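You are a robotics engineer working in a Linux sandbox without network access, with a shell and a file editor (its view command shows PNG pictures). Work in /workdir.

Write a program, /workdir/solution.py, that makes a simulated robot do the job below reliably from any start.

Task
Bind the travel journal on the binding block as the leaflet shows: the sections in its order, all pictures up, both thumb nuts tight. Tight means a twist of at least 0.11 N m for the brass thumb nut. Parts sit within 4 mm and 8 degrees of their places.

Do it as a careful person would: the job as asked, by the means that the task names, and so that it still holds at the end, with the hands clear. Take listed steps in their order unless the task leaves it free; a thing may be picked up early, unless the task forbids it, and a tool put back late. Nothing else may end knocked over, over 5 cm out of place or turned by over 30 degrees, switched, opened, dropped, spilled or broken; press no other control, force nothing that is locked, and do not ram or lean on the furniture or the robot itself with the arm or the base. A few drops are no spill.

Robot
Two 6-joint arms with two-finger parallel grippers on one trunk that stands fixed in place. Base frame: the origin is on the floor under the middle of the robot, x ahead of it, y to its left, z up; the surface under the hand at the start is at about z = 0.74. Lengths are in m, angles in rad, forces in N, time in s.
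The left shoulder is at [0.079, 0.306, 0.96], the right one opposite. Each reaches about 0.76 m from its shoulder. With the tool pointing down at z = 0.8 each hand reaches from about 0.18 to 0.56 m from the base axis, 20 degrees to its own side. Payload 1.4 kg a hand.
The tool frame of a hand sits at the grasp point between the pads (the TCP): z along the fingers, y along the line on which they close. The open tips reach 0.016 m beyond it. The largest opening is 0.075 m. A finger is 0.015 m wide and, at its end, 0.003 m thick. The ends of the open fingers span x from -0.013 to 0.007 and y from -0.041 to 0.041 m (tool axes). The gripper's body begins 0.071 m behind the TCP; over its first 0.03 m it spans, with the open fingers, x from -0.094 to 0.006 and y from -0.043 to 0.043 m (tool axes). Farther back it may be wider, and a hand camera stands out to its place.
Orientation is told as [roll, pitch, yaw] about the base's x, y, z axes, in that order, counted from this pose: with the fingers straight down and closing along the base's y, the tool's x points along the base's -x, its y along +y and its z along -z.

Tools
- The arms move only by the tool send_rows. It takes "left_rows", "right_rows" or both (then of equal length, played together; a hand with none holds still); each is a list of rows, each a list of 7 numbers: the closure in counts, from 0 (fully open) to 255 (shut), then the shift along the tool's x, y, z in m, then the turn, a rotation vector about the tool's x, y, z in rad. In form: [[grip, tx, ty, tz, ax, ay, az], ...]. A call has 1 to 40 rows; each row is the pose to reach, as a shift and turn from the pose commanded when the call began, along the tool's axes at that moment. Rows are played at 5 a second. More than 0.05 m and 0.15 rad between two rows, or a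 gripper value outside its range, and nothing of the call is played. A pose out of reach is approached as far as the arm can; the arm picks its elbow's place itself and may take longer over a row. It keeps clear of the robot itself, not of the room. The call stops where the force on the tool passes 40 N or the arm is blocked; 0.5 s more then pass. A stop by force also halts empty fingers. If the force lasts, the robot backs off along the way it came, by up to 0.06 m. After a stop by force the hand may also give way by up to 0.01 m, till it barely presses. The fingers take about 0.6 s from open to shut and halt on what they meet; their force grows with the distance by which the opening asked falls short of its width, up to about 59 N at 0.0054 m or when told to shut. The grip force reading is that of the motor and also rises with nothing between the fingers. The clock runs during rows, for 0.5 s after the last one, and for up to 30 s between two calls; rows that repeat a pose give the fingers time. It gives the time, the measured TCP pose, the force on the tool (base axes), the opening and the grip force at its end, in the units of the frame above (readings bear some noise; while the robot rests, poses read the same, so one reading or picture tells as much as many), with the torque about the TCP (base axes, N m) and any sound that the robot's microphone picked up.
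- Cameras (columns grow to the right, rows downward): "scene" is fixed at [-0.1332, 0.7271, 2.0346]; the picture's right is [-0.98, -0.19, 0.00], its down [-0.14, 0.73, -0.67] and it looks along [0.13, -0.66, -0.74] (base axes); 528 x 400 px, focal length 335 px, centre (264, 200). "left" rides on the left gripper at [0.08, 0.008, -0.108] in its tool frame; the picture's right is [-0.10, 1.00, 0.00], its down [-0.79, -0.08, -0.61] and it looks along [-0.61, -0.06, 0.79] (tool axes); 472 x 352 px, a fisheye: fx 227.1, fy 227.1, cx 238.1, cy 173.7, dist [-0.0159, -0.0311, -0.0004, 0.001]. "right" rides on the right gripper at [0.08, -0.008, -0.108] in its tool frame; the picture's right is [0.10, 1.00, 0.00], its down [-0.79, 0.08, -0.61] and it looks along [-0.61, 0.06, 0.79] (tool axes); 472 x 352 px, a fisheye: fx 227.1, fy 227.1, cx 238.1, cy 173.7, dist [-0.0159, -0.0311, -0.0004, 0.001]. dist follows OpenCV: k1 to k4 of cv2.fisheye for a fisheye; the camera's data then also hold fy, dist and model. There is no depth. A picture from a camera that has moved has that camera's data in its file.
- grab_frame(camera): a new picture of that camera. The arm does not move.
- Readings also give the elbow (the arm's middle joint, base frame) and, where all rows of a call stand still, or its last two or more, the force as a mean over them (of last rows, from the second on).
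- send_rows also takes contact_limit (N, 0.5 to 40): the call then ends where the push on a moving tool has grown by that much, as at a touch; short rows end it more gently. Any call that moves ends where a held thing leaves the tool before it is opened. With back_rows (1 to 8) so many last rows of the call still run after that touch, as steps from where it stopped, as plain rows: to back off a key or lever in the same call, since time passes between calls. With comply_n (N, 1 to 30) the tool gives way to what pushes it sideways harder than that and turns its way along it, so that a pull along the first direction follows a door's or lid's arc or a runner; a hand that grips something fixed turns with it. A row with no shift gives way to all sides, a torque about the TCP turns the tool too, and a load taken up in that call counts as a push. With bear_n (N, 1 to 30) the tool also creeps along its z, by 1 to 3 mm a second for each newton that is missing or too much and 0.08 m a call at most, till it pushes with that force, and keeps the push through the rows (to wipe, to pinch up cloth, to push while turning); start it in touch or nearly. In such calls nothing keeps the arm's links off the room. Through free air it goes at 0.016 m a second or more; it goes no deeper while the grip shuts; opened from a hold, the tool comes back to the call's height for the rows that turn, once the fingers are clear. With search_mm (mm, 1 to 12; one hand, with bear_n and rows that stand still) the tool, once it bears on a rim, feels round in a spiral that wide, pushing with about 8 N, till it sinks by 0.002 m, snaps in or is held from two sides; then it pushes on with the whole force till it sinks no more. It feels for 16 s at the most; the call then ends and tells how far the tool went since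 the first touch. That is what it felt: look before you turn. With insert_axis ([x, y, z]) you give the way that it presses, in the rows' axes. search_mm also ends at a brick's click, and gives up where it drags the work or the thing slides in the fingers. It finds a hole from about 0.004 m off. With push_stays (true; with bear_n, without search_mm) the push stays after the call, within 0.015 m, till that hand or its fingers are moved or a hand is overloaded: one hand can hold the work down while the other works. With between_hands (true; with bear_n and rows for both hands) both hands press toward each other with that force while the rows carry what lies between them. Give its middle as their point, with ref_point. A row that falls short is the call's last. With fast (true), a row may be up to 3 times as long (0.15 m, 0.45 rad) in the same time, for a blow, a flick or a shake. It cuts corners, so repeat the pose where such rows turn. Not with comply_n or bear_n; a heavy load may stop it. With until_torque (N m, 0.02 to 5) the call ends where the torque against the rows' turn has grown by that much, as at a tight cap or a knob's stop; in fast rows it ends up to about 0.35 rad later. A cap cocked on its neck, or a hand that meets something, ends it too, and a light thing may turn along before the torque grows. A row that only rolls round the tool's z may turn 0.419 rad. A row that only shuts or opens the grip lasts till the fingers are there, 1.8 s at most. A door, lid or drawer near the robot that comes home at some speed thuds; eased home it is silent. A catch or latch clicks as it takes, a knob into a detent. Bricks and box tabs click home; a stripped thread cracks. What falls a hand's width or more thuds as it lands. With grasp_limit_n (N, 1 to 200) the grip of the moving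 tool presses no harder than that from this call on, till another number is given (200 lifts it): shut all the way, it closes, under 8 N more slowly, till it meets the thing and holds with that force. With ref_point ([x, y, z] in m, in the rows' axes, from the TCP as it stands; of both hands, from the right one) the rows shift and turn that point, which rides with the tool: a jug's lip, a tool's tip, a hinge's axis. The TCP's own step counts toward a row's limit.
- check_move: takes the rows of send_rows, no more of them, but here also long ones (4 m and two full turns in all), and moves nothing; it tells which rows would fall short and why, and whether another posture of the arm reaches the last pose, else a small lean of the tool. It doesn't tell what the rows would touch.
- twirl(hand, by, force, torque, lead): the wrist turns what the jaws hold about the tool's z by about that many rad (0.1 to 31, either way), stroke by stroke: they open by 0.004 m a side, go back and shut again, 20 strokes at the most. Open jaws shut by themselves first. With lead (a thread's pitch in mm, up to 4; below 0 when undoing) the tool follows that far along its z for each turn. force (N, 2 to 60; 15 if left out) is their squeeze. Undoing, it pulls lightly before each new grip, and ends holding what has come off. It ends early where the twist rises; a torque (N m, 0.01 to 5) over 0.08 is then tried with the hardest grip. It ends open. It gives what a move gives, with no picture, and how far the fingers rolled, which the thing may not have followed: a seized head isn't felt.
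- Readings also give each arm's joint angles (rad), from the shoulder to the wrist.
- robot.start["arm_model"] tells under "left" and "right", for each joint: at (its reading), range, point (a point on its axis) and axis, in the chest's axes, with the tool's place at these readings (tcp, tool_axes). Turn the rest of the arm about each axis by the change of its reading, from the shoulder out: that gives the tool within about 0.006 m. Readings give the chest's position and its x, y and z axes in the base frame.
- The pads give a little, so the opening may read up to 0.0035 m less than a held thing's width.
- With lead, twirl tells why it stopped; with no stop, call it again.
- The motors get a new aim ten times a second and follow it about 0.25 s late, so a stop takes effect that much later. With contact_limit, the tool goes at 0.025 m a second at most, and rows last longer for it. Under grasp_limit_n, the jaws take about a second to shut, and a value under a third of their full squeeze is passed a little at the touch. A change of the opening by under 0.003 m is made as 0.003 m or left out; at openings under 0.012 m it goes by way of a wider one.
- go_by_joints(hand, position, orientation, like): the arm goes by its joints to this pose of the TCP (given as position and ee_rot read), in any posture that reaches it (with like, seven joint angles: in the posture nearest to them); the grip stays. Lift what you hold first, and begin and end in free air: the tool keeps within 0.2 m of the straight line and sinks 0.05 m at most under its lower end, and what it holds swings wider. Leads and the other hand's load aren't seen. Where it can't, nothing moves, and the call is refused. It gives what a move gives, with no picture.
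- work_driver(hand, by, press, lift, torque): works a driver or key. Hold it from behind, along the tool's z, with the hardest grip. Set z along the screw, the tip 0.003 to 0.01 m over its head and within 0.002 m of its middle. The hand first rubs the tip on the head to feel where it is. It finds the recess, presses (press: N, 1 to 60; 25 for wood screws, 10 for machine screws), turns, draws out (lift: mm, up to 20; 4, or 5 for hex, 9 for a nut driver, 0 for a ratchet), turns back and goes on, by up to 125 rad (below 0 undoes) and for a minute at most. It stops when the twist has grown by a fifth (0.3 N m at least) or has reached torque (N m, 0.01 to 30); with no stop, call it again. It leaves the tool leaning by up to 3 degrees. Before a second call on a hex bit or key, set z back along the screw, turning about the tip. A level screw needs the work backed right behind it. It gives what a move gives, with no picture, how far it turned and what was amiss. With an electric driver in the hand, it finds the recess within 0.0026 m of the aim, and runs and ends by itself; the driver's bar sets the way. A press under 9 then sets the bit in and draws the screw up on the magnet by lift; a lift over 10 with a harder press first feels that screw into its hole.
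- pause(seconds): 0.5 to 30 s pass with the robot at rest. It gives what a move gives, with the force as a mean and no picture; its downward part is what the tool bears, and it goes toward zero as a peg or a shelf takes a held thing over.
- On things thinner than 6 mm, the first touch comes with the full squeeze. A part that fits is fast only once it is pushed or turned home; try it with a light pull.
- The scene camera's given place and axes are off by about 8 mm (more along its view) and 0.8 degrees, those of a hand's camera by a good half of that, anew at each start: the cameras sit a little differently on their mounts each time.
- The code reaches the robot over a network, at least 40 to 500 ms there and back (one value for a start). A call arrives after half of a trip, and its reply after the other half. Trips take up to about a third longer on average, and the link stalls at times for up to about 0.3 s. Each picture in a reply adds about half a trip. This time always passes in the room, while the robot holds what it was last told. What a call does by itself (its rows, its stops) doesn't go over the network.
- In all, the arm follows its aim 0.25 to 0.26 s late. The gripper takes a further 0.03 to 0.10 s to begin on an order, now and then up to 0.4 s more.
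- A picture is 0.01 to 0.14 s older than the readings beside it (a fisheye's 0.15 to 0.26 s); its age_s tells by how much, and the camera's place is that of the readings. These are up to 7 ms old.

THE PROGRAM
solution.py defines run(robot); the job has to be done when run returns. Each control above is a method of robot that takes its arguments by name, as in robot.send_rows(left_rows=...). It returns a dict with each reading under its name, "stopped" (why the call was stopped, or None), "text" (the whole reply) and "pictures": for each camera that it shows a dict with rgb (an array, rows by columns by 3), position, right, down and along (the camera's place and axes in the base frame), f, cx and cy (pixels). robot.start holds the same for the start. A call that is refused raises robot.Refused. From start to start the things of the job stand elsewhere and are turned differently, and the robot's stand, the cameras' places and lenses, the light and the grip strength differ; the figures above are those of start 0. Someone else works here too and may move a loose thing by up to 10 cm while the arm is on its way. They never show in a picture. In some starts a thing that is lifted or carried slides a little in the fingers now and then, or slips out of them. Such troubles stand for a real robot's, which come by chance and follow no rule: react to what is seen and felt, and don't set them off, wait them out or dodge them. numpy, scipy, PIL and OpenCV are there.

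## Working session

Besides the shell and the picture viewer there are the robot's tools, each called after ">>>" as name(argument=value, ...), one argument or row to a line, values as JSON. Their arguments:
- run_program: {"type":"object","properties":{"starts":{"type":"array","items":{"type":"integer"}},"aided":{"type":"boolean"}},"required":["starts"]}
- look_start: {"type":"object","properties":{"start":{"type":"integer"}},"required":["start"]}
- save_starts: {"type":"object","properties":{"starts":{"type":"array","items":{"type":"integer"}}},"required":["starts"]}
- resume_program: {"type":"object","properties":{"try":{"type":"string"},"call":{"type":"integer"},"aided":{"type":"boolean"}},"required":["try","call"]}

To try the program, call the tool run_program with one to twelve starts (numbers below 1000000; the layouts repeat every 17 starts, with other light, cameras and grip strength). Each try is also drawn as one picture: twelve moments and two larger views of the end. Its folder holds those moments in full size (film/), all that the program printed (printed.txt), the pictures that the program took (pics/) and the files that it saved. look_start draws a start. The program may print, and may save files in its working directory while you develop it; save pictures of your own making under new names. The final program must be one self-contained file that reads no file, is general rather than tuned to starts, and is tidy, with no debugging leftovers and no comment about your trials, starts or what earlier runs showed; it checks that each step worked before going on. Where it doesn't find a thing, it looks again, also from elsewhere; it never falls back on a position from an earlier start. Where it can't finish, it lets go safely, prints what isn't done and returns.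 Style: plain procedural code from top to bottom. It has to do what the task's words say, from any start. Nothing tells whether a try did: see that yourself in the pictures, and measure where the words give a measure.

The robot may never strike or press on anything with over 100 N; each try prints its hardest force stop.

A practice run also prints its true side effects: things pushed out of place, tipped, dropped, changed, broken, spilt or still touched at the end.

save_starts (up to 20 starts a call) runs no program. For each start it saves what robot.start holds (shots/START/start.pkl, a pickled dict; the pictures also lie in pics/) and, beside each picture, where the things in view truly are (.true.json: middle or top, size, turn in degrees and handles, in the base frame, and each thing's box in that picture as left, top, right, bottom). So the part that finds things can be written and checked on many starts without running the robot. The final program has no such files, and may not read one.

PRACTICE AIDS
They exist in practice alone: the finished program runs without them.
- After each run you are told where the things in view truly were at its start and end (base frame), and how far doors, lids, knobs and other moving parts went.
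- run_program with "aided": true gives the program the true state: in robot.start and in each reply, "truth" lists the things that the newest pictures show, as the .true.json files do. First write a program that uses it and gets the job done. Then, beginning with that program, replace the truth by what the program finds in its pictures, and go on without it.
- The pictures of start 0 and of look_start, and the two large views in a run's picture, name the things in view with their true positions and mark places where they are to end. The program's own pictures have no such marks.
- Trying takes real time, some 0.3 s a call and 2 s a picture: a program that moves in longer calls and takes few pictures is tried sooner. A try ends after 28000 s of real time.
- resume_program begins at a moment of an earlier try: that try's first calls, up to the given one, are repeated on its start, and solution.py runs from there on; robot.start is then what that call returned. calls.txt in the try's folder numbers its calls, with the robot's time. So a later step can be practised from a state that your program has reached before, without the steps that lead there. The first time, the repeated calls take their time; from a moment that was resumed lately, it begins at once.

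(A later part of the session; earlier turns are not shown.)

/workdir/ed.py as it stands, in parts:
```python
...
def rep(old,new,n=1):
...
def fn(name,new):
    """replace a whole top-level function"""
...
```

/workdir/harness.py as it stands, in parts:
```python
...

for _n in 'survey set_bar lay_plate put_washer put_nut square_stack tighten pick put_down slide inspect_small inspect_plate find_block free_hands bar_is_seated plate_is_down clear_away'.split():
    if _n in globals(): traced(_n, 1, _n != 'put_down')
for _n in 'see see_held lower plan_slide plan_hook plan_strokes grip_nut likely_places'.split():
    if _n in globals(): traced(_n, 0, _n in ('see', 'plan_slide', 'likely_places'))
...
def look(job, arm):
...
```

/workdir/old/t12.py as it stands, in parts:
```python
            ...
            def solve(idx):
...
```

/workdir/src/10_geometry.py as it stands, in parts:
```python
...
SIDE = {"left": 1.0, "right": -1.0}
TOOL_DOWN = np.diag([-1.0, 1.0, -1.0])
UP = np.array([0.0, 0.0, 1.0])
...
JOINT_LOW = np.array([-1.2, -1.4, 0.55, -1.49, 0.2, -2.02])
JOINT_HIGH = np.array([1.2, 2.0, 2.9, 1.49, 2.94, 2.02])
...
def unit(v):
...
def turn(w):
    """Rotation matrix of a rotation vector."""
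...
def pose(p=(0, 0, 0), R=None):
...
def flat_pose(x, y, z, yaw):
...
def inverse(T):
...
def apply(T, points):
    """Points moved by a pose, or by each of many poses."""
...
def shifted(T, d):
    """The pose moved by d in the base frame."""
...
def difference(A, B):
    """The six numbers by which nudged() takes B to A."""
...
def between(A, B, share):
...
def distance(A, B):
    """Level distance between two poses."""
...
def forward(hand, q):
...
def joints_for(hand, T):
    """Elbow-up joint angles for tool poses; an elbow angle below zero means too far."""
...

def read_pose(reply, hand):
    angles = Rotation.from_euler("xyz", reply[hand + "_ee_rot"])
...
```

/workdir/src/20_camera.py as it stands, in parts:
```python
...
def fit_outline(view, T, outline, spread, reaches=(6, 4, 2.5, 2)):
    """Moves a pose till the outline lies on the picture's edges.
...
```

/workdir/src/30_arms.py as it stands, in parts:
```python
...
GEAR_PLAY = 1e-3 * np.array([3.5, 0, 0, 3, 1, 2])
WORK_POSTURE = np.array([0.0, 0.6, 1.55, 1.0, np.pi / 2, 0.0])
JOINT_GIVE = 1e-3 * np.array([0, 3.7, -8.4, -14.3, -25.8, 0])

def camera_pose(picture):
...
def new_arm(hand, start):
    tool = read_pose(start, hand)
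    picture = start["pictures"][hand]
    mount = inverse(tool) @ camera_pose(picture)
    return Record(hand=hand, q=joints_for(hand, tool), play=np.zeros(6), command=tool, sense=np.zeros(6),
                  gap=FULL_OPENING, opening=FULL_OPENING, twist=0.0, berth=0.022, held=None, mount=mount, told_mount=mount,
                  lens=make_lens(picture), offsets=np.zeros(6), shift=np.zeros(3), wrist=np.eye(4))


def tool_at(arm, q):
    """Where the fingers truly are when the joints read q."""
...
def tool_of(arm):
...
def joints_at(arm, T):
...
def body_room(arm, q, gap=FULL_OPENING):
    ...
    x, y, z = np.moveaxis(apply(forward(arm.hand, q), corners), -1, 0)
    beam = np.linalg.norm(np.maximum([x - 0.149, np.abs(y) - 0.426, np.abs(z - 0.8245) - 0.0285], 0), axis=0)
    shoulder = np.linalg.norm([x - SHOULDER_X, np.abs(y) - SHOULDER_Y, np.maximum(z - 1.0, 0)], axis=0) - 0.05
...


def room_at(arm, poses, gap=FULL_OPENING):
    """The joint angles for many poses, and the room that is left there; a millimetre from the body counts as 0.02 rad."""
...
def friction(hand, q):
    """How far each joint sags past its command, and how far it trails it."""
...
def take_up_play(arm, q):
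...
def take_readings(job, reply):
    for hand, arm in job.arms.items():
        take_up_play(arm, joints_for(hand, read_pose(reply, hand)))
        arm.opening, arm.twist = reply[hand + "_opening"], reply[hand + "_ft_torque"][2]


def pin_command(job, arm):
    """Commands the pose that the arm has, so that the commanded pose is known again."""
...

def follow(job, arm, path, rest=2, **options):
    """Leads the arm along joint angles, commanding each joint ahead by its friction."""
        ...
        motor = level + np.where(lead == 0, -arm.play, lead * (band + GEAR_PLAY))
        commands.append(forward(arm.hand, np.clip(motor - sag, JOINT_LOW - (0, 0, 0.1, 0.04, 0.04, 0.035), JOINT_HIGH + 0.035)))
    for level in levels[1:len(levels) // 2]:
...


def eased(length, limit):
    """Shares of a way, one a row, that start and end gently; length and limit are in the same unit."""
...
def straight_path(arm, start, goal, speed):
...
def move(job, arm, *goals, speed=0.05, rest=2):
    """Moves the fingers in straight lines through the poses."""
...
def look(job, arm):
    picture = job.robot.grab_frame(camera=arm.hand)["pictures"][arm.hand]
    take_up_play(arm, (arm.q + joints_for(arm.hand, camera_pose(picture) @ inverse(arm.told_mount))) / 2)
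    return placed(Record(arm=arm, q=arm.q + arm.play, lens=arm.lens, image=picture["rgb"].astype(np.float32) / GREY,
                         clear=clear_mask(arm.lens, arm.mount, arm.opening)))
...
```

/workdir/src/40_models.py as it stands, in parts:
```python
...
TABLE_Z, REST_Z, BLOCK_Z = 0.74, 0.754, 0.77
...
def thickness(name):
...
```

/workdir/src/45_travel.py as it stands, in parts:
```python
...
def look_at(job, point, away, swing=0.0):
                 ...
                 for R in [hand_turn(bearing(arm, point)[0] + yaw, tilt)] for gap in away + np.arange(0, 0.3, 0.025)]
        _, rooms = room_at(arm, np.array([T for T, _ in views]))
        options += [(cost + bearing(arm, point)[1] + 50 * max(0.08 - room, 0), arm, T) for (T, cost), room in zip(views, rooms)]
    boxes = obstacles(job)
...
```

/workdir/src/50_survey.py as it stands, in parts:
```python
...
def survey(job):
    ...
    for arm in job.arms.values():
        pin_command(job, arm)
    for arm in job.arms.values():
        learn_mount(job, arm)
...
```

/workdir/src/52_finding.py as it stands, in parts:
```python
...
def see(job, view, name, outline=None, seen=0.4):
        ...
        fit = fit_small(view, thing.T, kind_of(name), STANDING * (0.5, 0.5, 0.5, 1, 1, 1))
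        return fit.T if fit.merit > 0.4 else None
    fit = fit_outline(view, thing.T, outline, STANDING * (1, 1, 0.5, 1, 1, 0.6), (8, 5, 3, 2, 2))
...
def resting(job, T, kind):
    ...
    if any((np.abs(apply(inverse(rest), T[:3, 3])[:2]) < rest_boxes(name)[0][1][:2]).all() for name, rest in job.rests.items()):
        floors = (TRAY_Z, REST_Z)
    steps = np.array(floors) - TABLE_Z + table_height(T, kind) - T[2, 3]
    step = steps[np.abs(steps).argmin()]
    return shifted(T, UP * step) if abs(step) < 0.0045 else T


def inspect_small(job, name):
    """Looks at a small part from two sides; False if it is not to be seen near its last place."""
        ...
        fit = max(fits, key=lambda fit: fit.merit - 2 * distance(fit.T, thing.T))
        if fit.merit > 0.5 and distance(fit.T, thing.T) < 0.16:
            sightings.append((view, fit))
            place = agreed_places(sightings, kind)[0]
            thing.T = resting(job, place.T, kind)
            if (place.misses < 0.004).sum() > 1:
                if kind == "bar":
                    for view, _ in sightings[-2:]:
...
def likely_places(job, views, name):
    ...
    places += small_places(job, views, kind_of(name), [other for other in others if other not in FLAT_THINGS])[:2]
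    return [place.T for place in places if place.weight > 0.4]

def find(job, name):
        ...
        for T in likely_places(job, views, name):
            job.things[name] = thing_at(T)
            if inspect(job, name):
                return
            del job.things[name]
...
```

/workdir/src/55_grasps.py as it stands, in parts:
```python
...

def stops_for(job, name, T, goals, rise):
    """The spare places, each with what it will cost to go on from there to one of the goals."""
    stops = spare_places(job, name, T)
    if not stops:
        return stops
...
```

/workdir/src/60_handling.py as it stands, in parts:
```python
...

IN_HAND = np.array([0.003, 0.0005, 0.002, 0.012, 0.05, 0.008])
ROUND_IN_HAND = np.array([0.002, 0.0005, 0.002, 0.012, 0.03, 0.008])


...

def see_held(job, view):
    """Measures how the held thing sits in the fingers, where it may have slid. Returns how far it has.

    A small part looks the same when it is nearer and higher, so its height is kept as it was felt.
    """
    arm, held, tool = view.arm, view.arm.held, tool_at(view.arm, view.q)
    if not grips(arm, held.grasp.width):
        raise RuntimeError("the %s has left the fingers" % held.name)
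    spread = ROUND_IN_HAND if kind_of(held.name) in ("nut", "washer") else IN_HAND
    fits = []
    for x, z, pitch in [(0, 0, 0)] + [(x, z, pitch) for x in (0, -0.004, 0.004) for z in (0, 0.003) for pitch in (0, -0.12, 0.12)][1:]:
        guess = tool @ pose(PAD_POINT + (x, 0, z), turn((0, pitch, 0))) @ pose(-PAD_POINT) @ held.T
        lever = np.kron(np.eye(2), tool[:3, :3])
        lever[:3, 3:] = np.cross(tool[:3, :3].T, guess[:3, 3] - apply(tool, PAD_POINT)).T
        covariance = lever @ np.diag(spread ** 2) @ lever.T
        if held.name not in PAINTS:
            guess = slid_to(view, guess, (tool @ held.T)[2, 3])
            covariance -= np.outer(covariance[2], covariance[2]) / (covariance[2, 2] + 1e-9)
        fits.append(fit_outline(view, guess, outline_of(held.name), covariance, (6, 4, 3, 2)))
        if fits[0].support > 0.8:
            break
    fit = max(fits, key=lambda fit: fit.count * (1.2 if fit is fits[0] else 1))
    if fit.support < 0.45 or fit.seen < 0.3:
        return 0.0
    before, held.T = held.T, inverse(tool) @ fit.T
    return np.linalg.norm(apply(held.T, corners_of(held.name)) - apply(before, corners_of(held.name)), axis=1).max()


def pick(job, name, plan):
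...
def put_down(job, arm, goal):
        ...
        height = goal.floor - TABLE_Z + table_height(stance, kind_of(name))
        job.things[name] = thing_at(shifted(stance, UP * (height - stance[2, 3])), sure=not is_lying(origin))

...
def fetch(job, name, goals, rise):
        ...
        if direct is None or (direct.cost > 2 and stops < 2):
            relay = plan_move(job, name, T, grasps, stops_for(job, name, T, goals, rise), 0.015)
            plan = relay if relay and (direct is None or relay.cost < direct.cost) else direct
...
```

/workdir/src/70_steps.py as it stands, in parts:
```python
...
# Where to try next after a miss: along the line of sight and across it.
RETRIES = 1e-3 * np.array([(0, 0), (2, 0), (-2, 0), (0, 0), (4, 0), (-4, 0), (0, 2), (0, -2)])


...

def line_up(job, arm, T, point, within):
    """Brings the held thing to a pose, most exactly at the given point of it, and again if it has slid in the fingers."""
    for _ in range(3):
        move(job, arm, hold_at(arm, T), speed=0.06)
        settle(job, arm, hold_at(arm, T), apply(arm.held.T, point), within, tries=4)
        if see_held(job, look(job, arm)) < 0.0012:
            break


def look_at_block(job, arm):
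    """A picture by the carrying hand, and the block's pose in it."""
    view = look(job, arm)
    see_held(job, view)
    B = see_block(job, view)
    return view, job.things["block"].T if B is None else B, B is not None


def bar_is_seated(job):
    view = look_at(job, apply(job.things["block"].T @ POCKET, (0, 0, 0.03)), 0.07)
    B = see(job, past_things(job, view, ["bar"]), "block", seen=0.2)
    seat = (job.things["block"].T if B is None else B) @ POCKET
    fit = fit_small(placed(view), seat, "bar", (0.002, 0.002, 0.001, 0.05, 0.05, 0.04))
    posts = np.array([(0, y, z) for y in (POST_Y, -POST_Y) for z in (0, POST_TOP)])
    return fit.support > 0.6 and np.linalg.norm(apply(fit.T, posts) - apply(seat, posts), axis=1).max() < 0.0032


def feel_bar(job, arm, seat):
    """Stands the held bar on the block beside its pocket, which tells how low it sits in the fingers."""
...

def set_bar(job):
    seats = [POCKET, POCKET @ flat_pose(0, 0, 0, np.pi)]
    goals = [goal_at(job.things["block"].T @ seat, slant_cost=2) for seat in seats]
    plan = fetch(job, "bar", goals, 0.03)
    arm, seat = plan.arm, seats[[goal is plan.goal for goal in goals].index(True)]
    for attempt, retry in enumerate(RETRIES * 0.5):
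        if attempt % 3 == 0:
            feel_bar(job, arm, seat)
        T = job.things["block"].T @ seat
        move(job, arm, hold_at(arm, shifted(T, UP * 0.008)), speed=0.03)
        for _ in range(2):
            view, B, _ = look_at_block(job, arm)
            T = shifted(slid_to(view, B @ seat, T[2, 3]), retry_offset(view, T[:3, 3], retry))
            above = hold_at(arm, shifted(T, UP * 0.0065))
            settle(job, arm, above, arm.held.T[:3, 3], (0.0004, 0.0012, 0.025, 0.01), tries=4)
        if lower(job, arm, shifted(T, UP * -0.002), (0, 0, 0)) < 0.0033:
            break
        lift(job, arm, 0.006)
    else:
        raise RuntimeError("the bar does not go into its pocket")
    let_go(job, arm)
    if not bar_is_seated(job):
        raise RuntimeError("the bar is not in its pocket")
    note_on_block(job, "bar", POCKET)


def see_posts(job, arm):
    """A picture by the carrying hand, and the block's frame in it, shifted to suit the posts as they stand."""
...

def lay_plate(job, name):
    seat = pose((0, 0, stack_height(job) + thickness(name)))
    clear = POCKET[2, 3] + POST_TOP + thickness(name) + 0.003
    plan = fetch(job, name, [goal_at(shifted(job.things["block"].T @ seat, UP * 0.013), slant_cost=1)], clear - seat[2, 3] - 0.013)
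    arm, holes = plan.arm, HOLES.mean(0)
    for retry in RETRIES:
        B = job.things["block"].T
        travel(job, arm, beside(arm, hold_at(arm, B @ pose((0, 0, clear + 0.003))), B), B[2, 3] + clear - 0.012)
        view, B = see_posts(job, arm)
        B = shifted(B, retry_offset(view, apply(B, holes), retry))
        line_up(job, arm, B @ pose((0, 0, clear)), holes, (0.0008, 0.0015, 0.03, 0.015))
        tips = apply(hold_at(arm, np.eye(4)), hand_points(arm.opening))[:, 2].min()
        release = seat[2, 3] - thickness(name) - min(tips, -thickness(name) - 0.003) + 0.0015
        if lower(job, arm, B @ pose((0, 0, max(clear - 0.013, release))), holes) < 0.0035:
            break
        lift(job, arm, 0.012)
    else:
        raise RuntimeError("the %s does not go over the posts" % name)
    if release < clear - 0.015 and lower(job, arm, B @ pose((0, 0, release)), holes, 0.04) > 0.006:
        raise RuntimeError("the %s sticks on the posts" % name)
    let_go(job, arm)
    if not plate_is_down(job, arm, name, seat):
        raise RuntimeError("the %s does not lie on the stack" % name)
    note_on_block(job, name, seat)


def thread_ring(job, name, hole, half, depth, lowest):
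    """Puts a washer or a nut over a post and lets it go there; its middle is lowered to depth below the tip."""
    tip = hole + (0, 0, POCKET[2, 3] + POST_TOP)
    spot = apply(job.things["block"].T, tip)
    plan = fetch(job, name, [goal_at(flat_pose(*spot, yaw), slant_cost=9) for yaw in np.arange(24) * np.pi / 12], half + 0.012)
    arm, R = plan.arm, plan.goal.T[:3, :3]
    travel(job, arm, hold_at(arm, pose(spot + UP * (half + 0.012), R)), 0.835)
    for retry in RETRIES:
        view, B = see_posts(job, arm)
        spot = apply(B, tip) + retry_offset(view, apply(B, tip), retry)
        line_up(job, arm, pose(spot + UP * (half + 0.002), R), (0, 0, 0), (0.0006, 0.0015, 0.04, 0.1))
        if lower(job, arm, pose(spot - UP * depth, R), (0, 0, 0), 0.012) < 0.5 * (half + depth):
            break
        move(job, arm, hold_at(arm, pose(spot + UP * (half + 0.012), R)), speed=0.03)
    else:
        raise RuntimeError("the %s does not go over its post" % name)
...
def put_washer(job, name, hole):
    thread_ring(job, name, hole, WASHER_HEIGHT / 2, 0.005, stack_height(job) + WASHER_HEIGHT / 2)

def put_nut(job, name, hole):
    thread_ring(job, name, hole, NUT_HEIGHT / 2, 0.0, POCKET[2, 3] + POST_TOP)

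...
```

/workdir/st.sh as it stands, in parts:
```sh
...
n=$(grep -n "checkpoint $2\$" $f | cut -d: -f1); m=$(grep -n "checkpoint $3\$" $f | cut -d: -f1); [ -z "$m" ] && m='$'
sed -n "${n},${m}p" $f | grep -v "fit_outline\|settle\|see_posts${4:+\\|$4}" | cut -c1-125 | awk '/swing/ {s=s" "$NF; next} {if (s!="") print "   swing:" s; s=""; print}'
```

View /workdir/v/a.png

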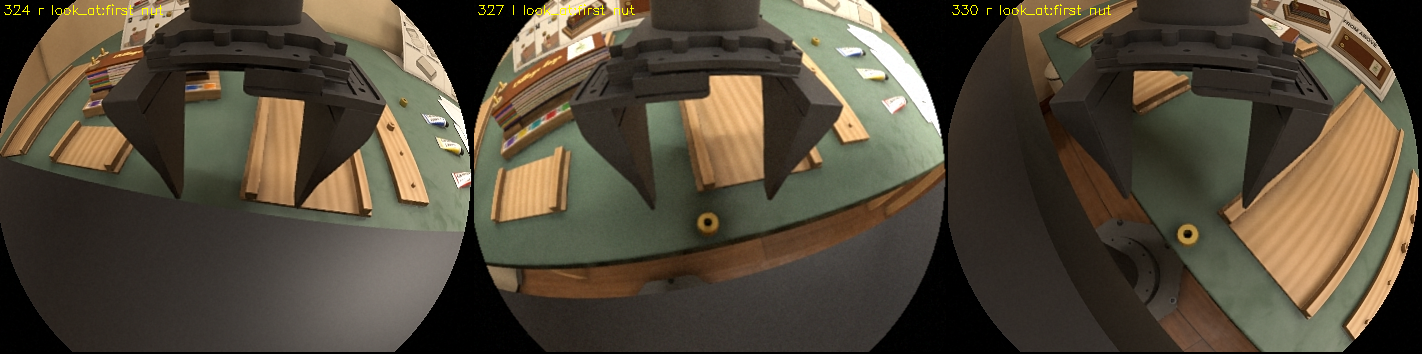

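```bash
cd /workdir && cat > e2.py <<'E'
from ed import *
# readings
fn('read_pose','''
def read_joints(reply, hand):
    """The six joints that move; the third of the seven readings never does."""
    return np.delete(reply[hand + "_joint angles"], 2)
''')
rep('''    tool = read_pose(start, hand)
    picture = start["pictures"][hand]
''','''    q, picture = read_joints(start, hand), start["pictures"][hand]
    tool = forward(hand, q)
''')
rep('q=joints_for(hand, tool), play','q=q, play')
rep('held=None, mount=mount, told_mount=mount,','held=None, mount=mount,')
rep('take_up_play(arm, joints_for(hand, read_pose(reply, hand)))','take_up_play(arm, read_joints(reply, hand))')
rep('''    take_up_play(arm, (arm.q + joints_for(arm.hand, camera_pose(picture) @ inverse(arm.told_mount))) / 2)
''','')
rep('''            pin_command(job, arm)
            return reply''','''            for each in job.arms.values():
                pin_command(job, each)
            return reply''')
rep('''def follow(job, arm, path, rest=2, **options):''','''def command_for(arm, motors):
    return forward(arm.hand, np.clip(motors, JOINT_LOW - (0, 0, 0.1, 0.04, 0.04, 0.035), JOINT_HIGH + 0.035))


def follow(job, arm, path, rest=2, **options):''')
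rep('''        commands.append(forward(arm.hand, np.clip(motor - sag, JOINT_LOW - (0, 0, 0.1, 0.04, 0.04, 0.035), JOINT_HIGH + 0.035)))''',
    '''        commands.append(command_for(arm, motor - sag))''')
fn('settle','''
def sunk(arm, q, point, height):
    """The joint angles at which the shoulder alone has brought a point of the tool to this height."""
    for _ in range(3):
        at = apply(tool_at(arm, q), point)
        q = q + np.eye(6)[1] * (at[2] - height) / (bearing(arm, at)[1] - 0.02)
    return q


def correction(q, slopes, error, movers):
    """A small step of the joints that takes an error away; those that are of little use are left alone."""
    give = movers * np.array([0.005, 0.012, 0.008, 0.02, 0.02, 0.03]) ** 2
    for _ in range(3):
        step = give * (slopes.T @ np.linalg.solve(slopes * give @ slopes.T + np.eye(6), error))
        stuck = np.where(step > 0, q + step > JOINT_HIGH + 0.02, q + step < JOINT_LOW - 0.02)
        give = np.where(stuck | (np.linalg.norm(slopes * step, axis=0) < 0.35), 0, give)
    return np.where(give > 0, step, 0)


def settle(job, arm, goal, point=(0, 0, 0.012), within=(0.0007, 0.001, 0.02, 0.012), tries=5, ahead=False):
    """Corrects what friction left: within holds the level, height, tilt and turn errors allowed at a point of the tool.

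    The wrist does it if it can, as it moves more finely. With ahead, the goal is to be met when the shoulder sinks.
    """
    allowed = np.array(within)[[0, 0, 1, 2, 2, 3]]
    goal = goal @ pose(point)

    def miss(q):
        return difference(goal, tool_at(arm, sunk(arm, q, point, goal[2, 3]) if ahead else q) @ pose(point)) / allowed

    for attempt in range(tries + 1):
        q = arm.q + arm.play
        error = miss(q)
        worst = max(np.hypot(*error[:2]), np.abs(error[2:]).max())
        if attempt == tries or worst < 1:
            return worst
        slopes = np.array([(error - miss(q + 1e-4 * e)) / 1e-4 for e in np.eye(6)]).T
        step = correction(q, slopes, error, np.array([0, not ahead, 0, 1, 1, 1]))
        if np.abs(error - slopes @ step).max() > 0.8:
            step = correction(q, slopes, error, np.array([1, not ahead, 1, 1, 1, 1]))
        sag, band = friction(arm.hand, q)
        sense = np.sign(step)
        fresh = q + step - sag + sense * (band + GEAR_PLAY)
        further = np.clip(joints_for(arm.hand, arm.command) + 0.9 * step, fresh - 0.005, fresh + 0.01 * sense + 0.005)
        further = np.clip(joints_for(arm.hand, arm.command) + 0.9 * step, fresh - 0.008, fresh + 0.008)
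        motors = np.where(sense == 0, arm.q - sag, np.where(sense == arm.sense, further, fresh))
        arm.sense = sense
        stopped = send(job, arm, [command_for(arm, motors)] * 3)
        if stopped:
            raise RuntimeError("the %s arm was stopped: %s" % (arm.hand, stopped))
''')
rep('''        further = np.clip(joints_for(arm.hand, arm.command) + 0.9 * step, fresh - 0.005, fresh + 0.01 * sense + 0.005)
''','')
# looking
rep('''        _, rooms = room_at(arm, np.array([T for T, _ in views]))
        options += [(cost + bearing(arm, point)[1] + 50 * max(0.08 - room, 0), arm, T) for (T, cost), room in zip(views, rooms)]''',
'''        poses = np.array([T for T, _ in views])
        joints, rooms = room_at(arm, poses)
        rays = apply(poses, arm.mount[None, :3, 3])[:, 0] - point
        hidden = point[0] + rays[:, 0] * (BEAM_TOP - point[2]) / rays[:, 2] < BEAM_FRONT + 0.02
        costs = bearing(arm, point)[1] + 50 * np.maximum(0.08 - rooms, 0) + 5 * hidden + 3 * np.maximum(-SIDE[arm.hand] * joints[:, 0] - 0.7, 0)
        options += [(cost + more, arm, T) for (T, cost), more in zip(views, costs)]''')
rep('''JOINT_GIVE = 1e-3''','''BEAM_FRONT, BEAM_BOTTOM, BEAM_TOP = 0.149, 0.796, 0.853
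JOINT_GIVE = 1e-3''')
rep('''np.maximum([x - 0.149, np.abs(y) - 0.426, np.abs(z - 0.8245) - 0.0285], 0)''','''np.maximum([x - BEAM_FRONT, np.abs(y) - 0.426, z - BEAM_TOP, BEAM_BOTTOM - z], 0)''')
rep('''        return fit.T if fit.merit > 0.4 else None''','''        return None if fit.merit < 0.4 else slid_to(view, fit.T, thing.T[2, 3]) if thing.level else fit.T''')
rep('''        floors = (TRAY_Z, REST_Z)
''','''        floors = (TRAY_Z, REST_Z)
    if (np.abs(apply(inverse(job.things["block"].T), T[:3, 3])[:2]) < BLOCK_HALF).all():
        floors = (BLOCK_Z + BLOCK_BASE, BLOCK_Z + stack_height(job))
''')
rep('''def inspect_small(job, name):''','''def has_room(job, T, name):
    """Whether a small part could be there, within reach and not inside another thing."""
    middle = apply(T, corners_of(name).mean(0, keepdims=True))
    return middle[0, 0] < 0.73 and clearance(obstacles(job, [name], rests=False), middle)[0] > 0


def inspect_small(job, name):''')
rep('''        if fit.merit > 0.5 and distance(fit.T, thing.T) < 0.16:
            sightings.append((view, fit))
            place = agreed_places(sightings, kind)[0]
            thing.T = resting(job, place.T, kind)
            if (place.misses < 0.004).sum() > 1:''','''        if fit.merit > 0.5 and distance(fit.T, thing.T) < 0.16:
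            sightings.append((view, fit))
            place = agreed_places(sightings, kind)[0]
            agreed = (place.misses < 0.0065).sum() > 1
            thing.T = resting(job, place.T if agreed else fit.T, kind)
            if agreed and has_room(job, thing.T, name):''')
rep('''    return [place.T for place in places if place.weight > 0.4]''','''    return [place.T for place in places if place.weight > 0.4 and has_room(job, place.T, name)]''')
rep('''            job.things[name] = thing_at(T)
            if inspect(job, name):
                return''','''            job.things[name] = thing_at(T, sure=False)
            if inspect(job, name):
                job.things[name].sure = True
                return''')
# held things
rep('''IN_HAND = np.array([0.003, 0.0005, 0.002, 0.012, 0.05, 0.008])
ROUND_IN_HAND = np.array([0.002, 0.0005, 0.002, 0.012, 0.03, 0.008])
''','''PLATE_IN_HAND = np.array([0.003, 0.0005, 0.002, 0.012, 0.05, 0.008])
SMALL_IN_HAND = np.array([0.002, 0.0005, 0.002, 0.008, 0.005, 0.008])
PLATE_SLIDES = list(product((0, -0.004, 0.004), (0, 0.003), (0, -0.12, 0.12)))
SMALL_SLIDES = [(x, 0, 0) for x in (0, -0.002, 0.002, -0.004, 0.004, -0.006, 0.006)]
''')
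fn('see_held','''
def see_held(job, view):
    """Measures how the held thing sits in the fingers, where it may have slid. Returns how far it has.

    A small part looks the same when it is nearer and higher, so its height is kept as it was felt.
    """
    arm, held, tool = view.arm, view.arm.held, tool_at(view.arm, view.q)
    if not grips(arm, held.grasp.width):
        raise RuntimeError("the %s has left the fingers" % held.name)
    small, fits = held.name not in PAINTS, []
    spread, slides, reaches = (SMALL_IN_HAND, SMALL_SLIDES, (3, 2, 2)) if small else (PLATE_IN_HAND, PLATE_SLIDES, (6, 4, 3, 2))
    for x, z, pitch in slides:
        guess = tool @ pose(PAD_POINT + (x, 0, z), turn((0, pitch, 0))) @ pose(-PAD_POINT) @ held.T
        lever = np.kron(np.eye(2), tool[:3, :3])
        lever[:3, 3:] = np.cross(tool[:3, :3].T, guess[:3, 3] - apply(tool, PAD_POINT)).T
        covariance = lever @ np.diag(spread ** 2) @ lever.T
        if small:
            guess = slid_to(view, guess, (tool @ held.T)[2, 3])
            covariance -= np.outer(covariance[2], covariance[2]) / (covariance[2, 2] + 1e-9)
        fits.append(fit_outline(view, guess, outline_of(held.name), covariance, reaches))
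        if fits[0].support > 0.8:
            break
    fit = max(fits, key=lambda fit: fit.count * (1.25 if fit is fits[0] else 1))
    if fit.support < (0.65 if small else 0.45) or fit.seen < 0.3:
        return 0.0
    before, held.T = held.T, inverse(tool) @ fit.T
    return np.linalg.norm(apply(held.T, corners_of(held.name)) - apply(before, corners_of(held.name)), axis=1).max()
''')
rep('''        job.things[name] = thing_at(shifted(stance, UP * (height - stance[2, 3])), sure=not is_lying(origin))''',
    '''        job.things[name] = thing_at(shifted(stance, UP * (height - stance[2, 3])), goal.floor == BLOCK_Z, not is_lying(origin))''')
rep('stops_for(job, name, T, goals, rise), 0.015)','stops_for(job, name, spare_places(job, name, T), goals, rise), 0.015)')
rep('''def stops_for(job, name, T, goals, rise):
    """The spare places, each with what it will cost to go on from there to one of the goals."""
    stops = spare_places(job, name, T)
''','''def stops_for(job, name, stops, goals, rise):
    """The places to stop at, each with what it will cost to go on from there to one of the goals."""
''')
# steps
fn('lower','''
def too_high(arm, T, point):
    """How far a point of the held thing is above where it would be with the thing at T."""
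    return apply(tool_of(arm) @ arm.held.T, point)[2] - apply(T, point)[2]


def enter(job, arm, T, point, depth):
    """Lowers the held thing through the pose where a point of it should enter, and on by depth.

    The shoulder alone brings it there, so that no other joint's friction can spoil the aim. Returns the depth missed.
    """
    at, height = apply(arm.held.T, point), apply(T, point)[2]
    q = arm.q + arm.play
    inside = sunk(arm, q, at, height - 0.0015)
    path = [q + share * (inside - q) for share in eased(abs(inside - q)[1], 0.005)]
    path += straight_path(arm, tool_at(arm, inside), shifted(tool_at(arm, inside), UP * (0.0015 - depth)), 0.02)
    follow(job, arm, path)
    return too_high(arm, shifted(T, UP * -depth), point)
''')
fn('line_up','''
def line_up(job, arm, T, point, within):
    """Holds the held thing a little above a pose, so that a point of it is on target when the shoulder sinks."""
    goal, at = hold_at(arm, T), apply(arm.held.T, point)
    above = tool_at(arm, sunk(arm, joints_at(arm, goal), at, apply(T, point)[2] + 0.0045))
    move(job, arm, shifted(above, UP * 0.003), above, speed=0.05)
    settle(job, arm, goal, at, within, tries=6, ahead=True)
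''')
fn('feel_bar','''
def stand_bar_on_block(job, goals):
    """Stands the bar on the block beside its pocket, where it rights itself and can be taken anew at a known height."""
    B = job.things["block"].T
    spots = [goal_at(B @ flat_pose(u, 0, 0.005, yaw), 3 * abs(u), 1, BLOCK_Z) for u in (-0.025, 0, 0.025, 0.05)
             for yaw in np.arange(24) * np.pi / 12]
    plan = fetch(job, "bar", stops_for(job, "bar", spots, goals, 0.03), 0.03)
    travel(job, plan.arm, within_reach(plan.arm, hold_at(plan.arm, shifted(plan.goal.T, UP * 0.015))))
    plan.goal.T = look_at_block(job, plan.arm)[1] @ inverse(B) @ plan.goal.T
    put_down(job, plan.arm, plan.goal)
''')
fn('look_at_block','''
def look_at_block(job, arm):
    """A picture by the carrying hand, and the block's pose in it; once the posts stand on it, they show it too."""
    view = look(job, arm)
    see_held(job, view)
    seen = see_block(job, view)
    B = job.things["block"].T if seen is None else seen
    if arm.held.name != "bar":
        lowest, tips = stack_height(job) + 0.007, (0, 0, POST_TOP)
        fit = fit_outline(past_load(view), B @ POCKET, lambda eye: post_edges(eye, lowest), POSTS_SPREAD, (3, 2, 2))
        if fit.support > 0.5:
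            return view, between(shifted(B, apply(fit.T, tips) - apply(B @ POCKET, tips)), job.things["block"].T, 0.35)
    if seen is None:
        job.things["block"].sure = False
        raise RuntimeError("the block is not where it was")
    return view, B
''')
fn('see_posts','')
rep('see_posts(job, arm)','look_at_block(job, arm)',2)
rep('''RETRIES = 1e-3 * np.array([(0, 0), (2, 0), (-2, 0), (0, 0), (4, 0), (-4, 0), (0, 2), (0, -2)])
''','''RETRIES = 1e-3 * np.array([(0, 0), (0, 0), (2, 0), (-2, 0), (0, 1.5), (0, -1.5), (4, 0), (-4, 0), (1, 0), (-1, 0)])
POSTS_SPREAD = np.array([0.001, 0.001, 0.0003, 0.005, 0.005, 0.02])
''')
fn('set_bar','''
def set_bar(job):
    seats = [POCKET, POCKET @ flat_pose(0, 0, 0, np.pi)]
    goals = [goal_at(job.things["block"].T @ seat, slant_cost=4) for seat in seats]
    find(job, "bar")
    if abs(job.things["bar"].T[2, 3] - BLOCK_Z) > 0.002 or is_lying(job.things["bar"].T):
        stand_bar_on_block(job, goals)
    goals = [goal_at(job.things["block"].T @ seat, slant_cost=4) for seat in seats]
    plan = fetch(job, "bar", goals, 0.03)
    arm, rim = plan.arm, seats[goals.index(plan.goal)] @ pose(-POCKET[2, 3] * UP)
    for retry in RETRIES * 0.6:
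        travel(job, arm, hold_at(arm, shifted(job.things["block"].T @ rim, UP * 0.016)), BLOCK_Z + 0.012)
        view, B = look_at_block(job, arm)
        T = slid_to(view, B @ rim, BLOCK_Z)
        T = shifted(T, retry_offset(view, T[:3, 3], retry))
        line_up(job, arm, T, (0, 0, 0), (0.0004, 0.001, 0.035, 0.01))
        if enter(job, arm, T, (0, 0, 0), 0.006) < 0.004:
            break
    else:
        raise RuntimeError("the bar does not go into its pocket")
    let_go(job, arm)
    if not bar_is_seated(job):
        raise RuntimeError("the bar is not in its pocket")
    note_on_block(job, "bar", POCKET)
''')
rep('seats[goals.index(plan.goal)]','seats[plan.goal is goals[1]]')
fn('lay_plate','''
def lay_plate(job, name):
    seat = pose((0, 0, stack_height(job) + thickness(name)))
    entry = POCKET[2, 3] + POST_TOP + thickness(name)
    plan = fetch(job, name, [goal_at(shifted(job.things["block"].T @ seat, UP * 0.013), slant_cost=1)], entry - seat[2, 3] - 0.008)
    arm, holes = plan.arm, HOLES.mean(0)
    for retry in RETRIES:
        B = job.things["block"].T
        travel(job, arm, beside(arm, hold_at(arm, B @ pose((0, 0, entry + 0.008))), B), B[2, 3] + entry)
        view, B = look_at_block(job, arm)
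        B = shifted(B, retry_offset(view, apply(B, holes), retry))
        for _ in range(3):
            line_up(job, arm, B @ pose((0, 0, entry)), holes, (0.0007, 0.001, 0.035, 0.015))
            if see_held(job, look(job, arm)) < 0.0012:
                break
        tips = apply(hold_at(arm, np.eye(4)), hand_points(arm.opening))[:, 2].min()
        release = seat[2, 3] - thickness(name) - min(tips, -thickness(name) - 0.003) + 0.0015
        if enter(job, arm, B @ pose((0, 0, entry)), holes, min(0.01, entry - release)) < 0.0045:
            break
        lift(job, arm, 0.01)
    else:
        raise RuntimeError("the %s does not go over the posts" % name)
    if release < entry - 0.012:
        move(job, arm, hold_at(arm, B @ pose((0, 0, release))), speed=0.04)
        if too_high(arm, B @ pose((0, 0, release)), holes) > 0.007:
            raise RuntimeError("the %s sticks on the posts" % name)
    let_go(job, arm)
    if not plate_is_down(job, arm, name, seat):
        raise RuntimeError("the %s does not lie on the stack" % name)
    note_on_block(job, name, seat)
''')
rep('''    travel(job, arm, hold_at(arm, pose(spot + UP * (half + 0.012), R)), 0.835)
    for retry in RETRIES:
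''','''    away = unit((spot - (hold_at(arm, plan.goal.T) @ arm.mount)[:3, 3]) * (1, 1, 0))
    for retry in RETRIES:
        travel(job, arm, within_reach(arm, hold_at(arm, pose(spot + 0.008 * away + UP * (half + 0.02), R))), 0.835)
''')
rep('''        line_up(job, arm, pose(spot + UP * (half + 0.002), R), (0, 0, 0), (0.0006, 0.0015, 0.04, 0.1))
        if lower(job, arm, pose(spot - UP * depth, R), (0, 0, 0), 0.012) < 0.5 * (half + depth):
            break
        move(job, arm, hold_at(arm, pose(spot + UP * (half + 0.012), R)), speed=0.03)
''','''        line_up(job, arm, pose(spot + UP * half, R), (0, 0, 0), (0.0005, 0.001, 0.05, 0.1))
        if enter(job, arm, pose(spot + UP * half, R), (0, 0, 0), depth) < depth - 0.0035:
            break
''')
rep('''its middle is lowered to depth below the tip."""''','''half is half its height, and depth how far it is lowered."""''')
rep('WASHER_HEIGHT / 2, 0.005, stack','WASHER_HEIGHT / 2, 0.007, stack')
rep('NUT_HEIGHT / 2, 0.0, POCKET','NUT_HEIGHT / 2, 0.007, POCKET')
rep('goal_at(flat_pose(*spot, yaw), slant_cost=9) for yaw in np.arange(24) * np.pi / 12], half + 0.012)','goal_at(flat_pose(*spot, yaw), slant_cost=9) for yaw in np.arange(24) * np.pi / 12], half + 0.016)')
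E
python e2.py && sed -i 's/see_held lower plan_slide/see_held enter too_high plan_slide/; s/traced(.see_posts., 0, False)/traced("look_at_block", 0, False)/; s/(.see_posts., .plate_is_down./("look_at_block", "plate_is_down"/; s/survey set_bar/survey set_bar stand_bar_on_block/; s/ too_high plan_slide/ plan_slide/' harness.py && sed -i 's/see_posts/look_at_block/' st.sh && cat >> dv.py <<'E'
def read_pose(reply, hand):
    return pose(reply[hand + "_position"], Rotation.from_euler("xyz", reply[hand + "_ee_rot"]).as_matrix() @ TOOL_DOWN)
E
grep -n "told_mount\|lower(\|def apply\|def tool_at" -A1 src/*.py | head -20; sed -n '/^def apply/,/^$/p' src/10_geometry.py; grep -n "def survey(" -A32 src/50_survey.py
```

```text
src/10_geometry.py:64:def apply(T, points):
src/10_geometry.py-65-    """Points moved by a pose, or by each of many poses."""
--
src/30_arms.py:26:def tool_at(arm, q):
src/30_arms.py-27-    """Where the fingers truly are when the joints read q."""
--
src/50_survey.py:16:        mount, support = find_mount(look(job, arm), arm.told_mount, arm.opening)
src/50_survey.py-17-        if support > 0.8:
def apply(T, points):
    """Points moved by a pose, or by each of many poses."""
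    points = np.asarray(points, float)
    shift = T[..., :3, 3] if points.ndim == 1 or T.ndim == 2 else T[..., None, :3, 3]
    return points @ np.swapaxes(T[..., :3, :3], -1, -2) + shift

118:def survey(job):
119-    """Calibrates the arms and finds the things."""
120-    for arm in job.arms.values():
121-        pin_command(job, arm)
122-    for arm in job.arms.values():
123-        learn_mount(job, arm)
124-    views = []
125-    for offset in ((0, 0, 0), (0.05, -0.04, 0.02), (-0.03, 0.05, -0.01)):
126-        views += survey_views(job, offset)
127-        place_flat_things(job, views)
128-        missing = [name for name in FLAT_THINGS if name not in job.things]
129-        if not missing:
130-            break
131-    if missing:
132-        raise RuntimeError("not found: " + ", ".join(missing))
133-    job.rests = {name: levelled(job.things[name].T, REST_Z) for name in PAINTS}
134-    for view in views:
135-        note_bare_table(job, placed(view))
136-    for kind, names in (("bar", ["bar"]), ("nut", NUTS), ("washer", WASHERS)):
137-        for name, place in zip(names, small_places(job, views, kind, list(job.things))):
138-            job.things[name] = thing_at(place.T, sure=False)
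139-    job.order = read_order(job, views + [look_at(job, job.things["block"].T[:3, 3], 0.08)])
140-
141-
142-def new_job(robot):
143-    return Record(robot=robot, arms={hand: new_arm(hand, robot.start) for hand in HANDS}, sightings=[],
144-                  errors=np.zeros(30), things={}, rests={}, bare=np.zeros(TABLE_POINTS.shape[:2]), failed_grasps=[])
```

```bash
cd /workdir && ls && wc -l src/*.py && grep -n "told_mount" -r src *.py
```

```text
__pycache__
ba.py
build.py
camtrue.pkl
cols.pkl
crop.py
data.py
dev.py
dry.py
dry.sh
dv.py
e1.py
e2.py
ed.py
fingercal.py
fingercal2.py
fingerdata.pkl
fr.py
harness.py
hd.py
keep.py
keep2.py
kin.py
lay.pkl
lay.py
lg.py
mont.py
obs.pkl
old
oor.py
pics
r009.pkl
rect.pkl
runs
shots
sight.pkl
solution.py
src
st.sh
start0
t1.py
t2.py
t3.py
t4.py
t5.py
t6.py
t7.py
t8.py
t9.py
tips.py
tr.sh
truth.py
v
vis.py
x1.py
x2.py
   154 src/10_geometry.py
   297 src/20_camera.py
   293 src/30_arms.py
   219 src/40_models.py
   153 src/42_spotting.py
   166 src/45_travel.py
   144 src/50_survey.py
   185 src/52_finding.py
   289 src/55_grasps.py
   194 src/60_handling.py
   204 src/70_steps.py
    86 src/80_screwing.py
    38 src/90_run.py
  2422 total
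src/50_survey.py:16:        mount, support = find_mount(look(job, arm), arm.told_mount, arm.opening)
e2.py:14:rep('held=None, mount=mount, told_mount=mount,','held=None, mount=mount,')
e2.py:16:rep('''    take_up_play(arm, (arm.q + joints_for(arm.hand, camera_pose(picture) @ inverse(arm.told_mount))) / 2)
solution.py:472:                  gap=FULL_OPENING, opening=FULL_OPENING, twist=0.0, berth=0.022, held=None, mount=mount, told_mount=mount,
solution.py:659:    take_up_play(arm, (arm.q + joints_for(arm.hand, camera_pose(picture) @ inverse(arm.told_mount))) / 2)
solution.py:1268:        mount, support = find_mount(look(job, arm), arm.told_mount, arm.opening)
```

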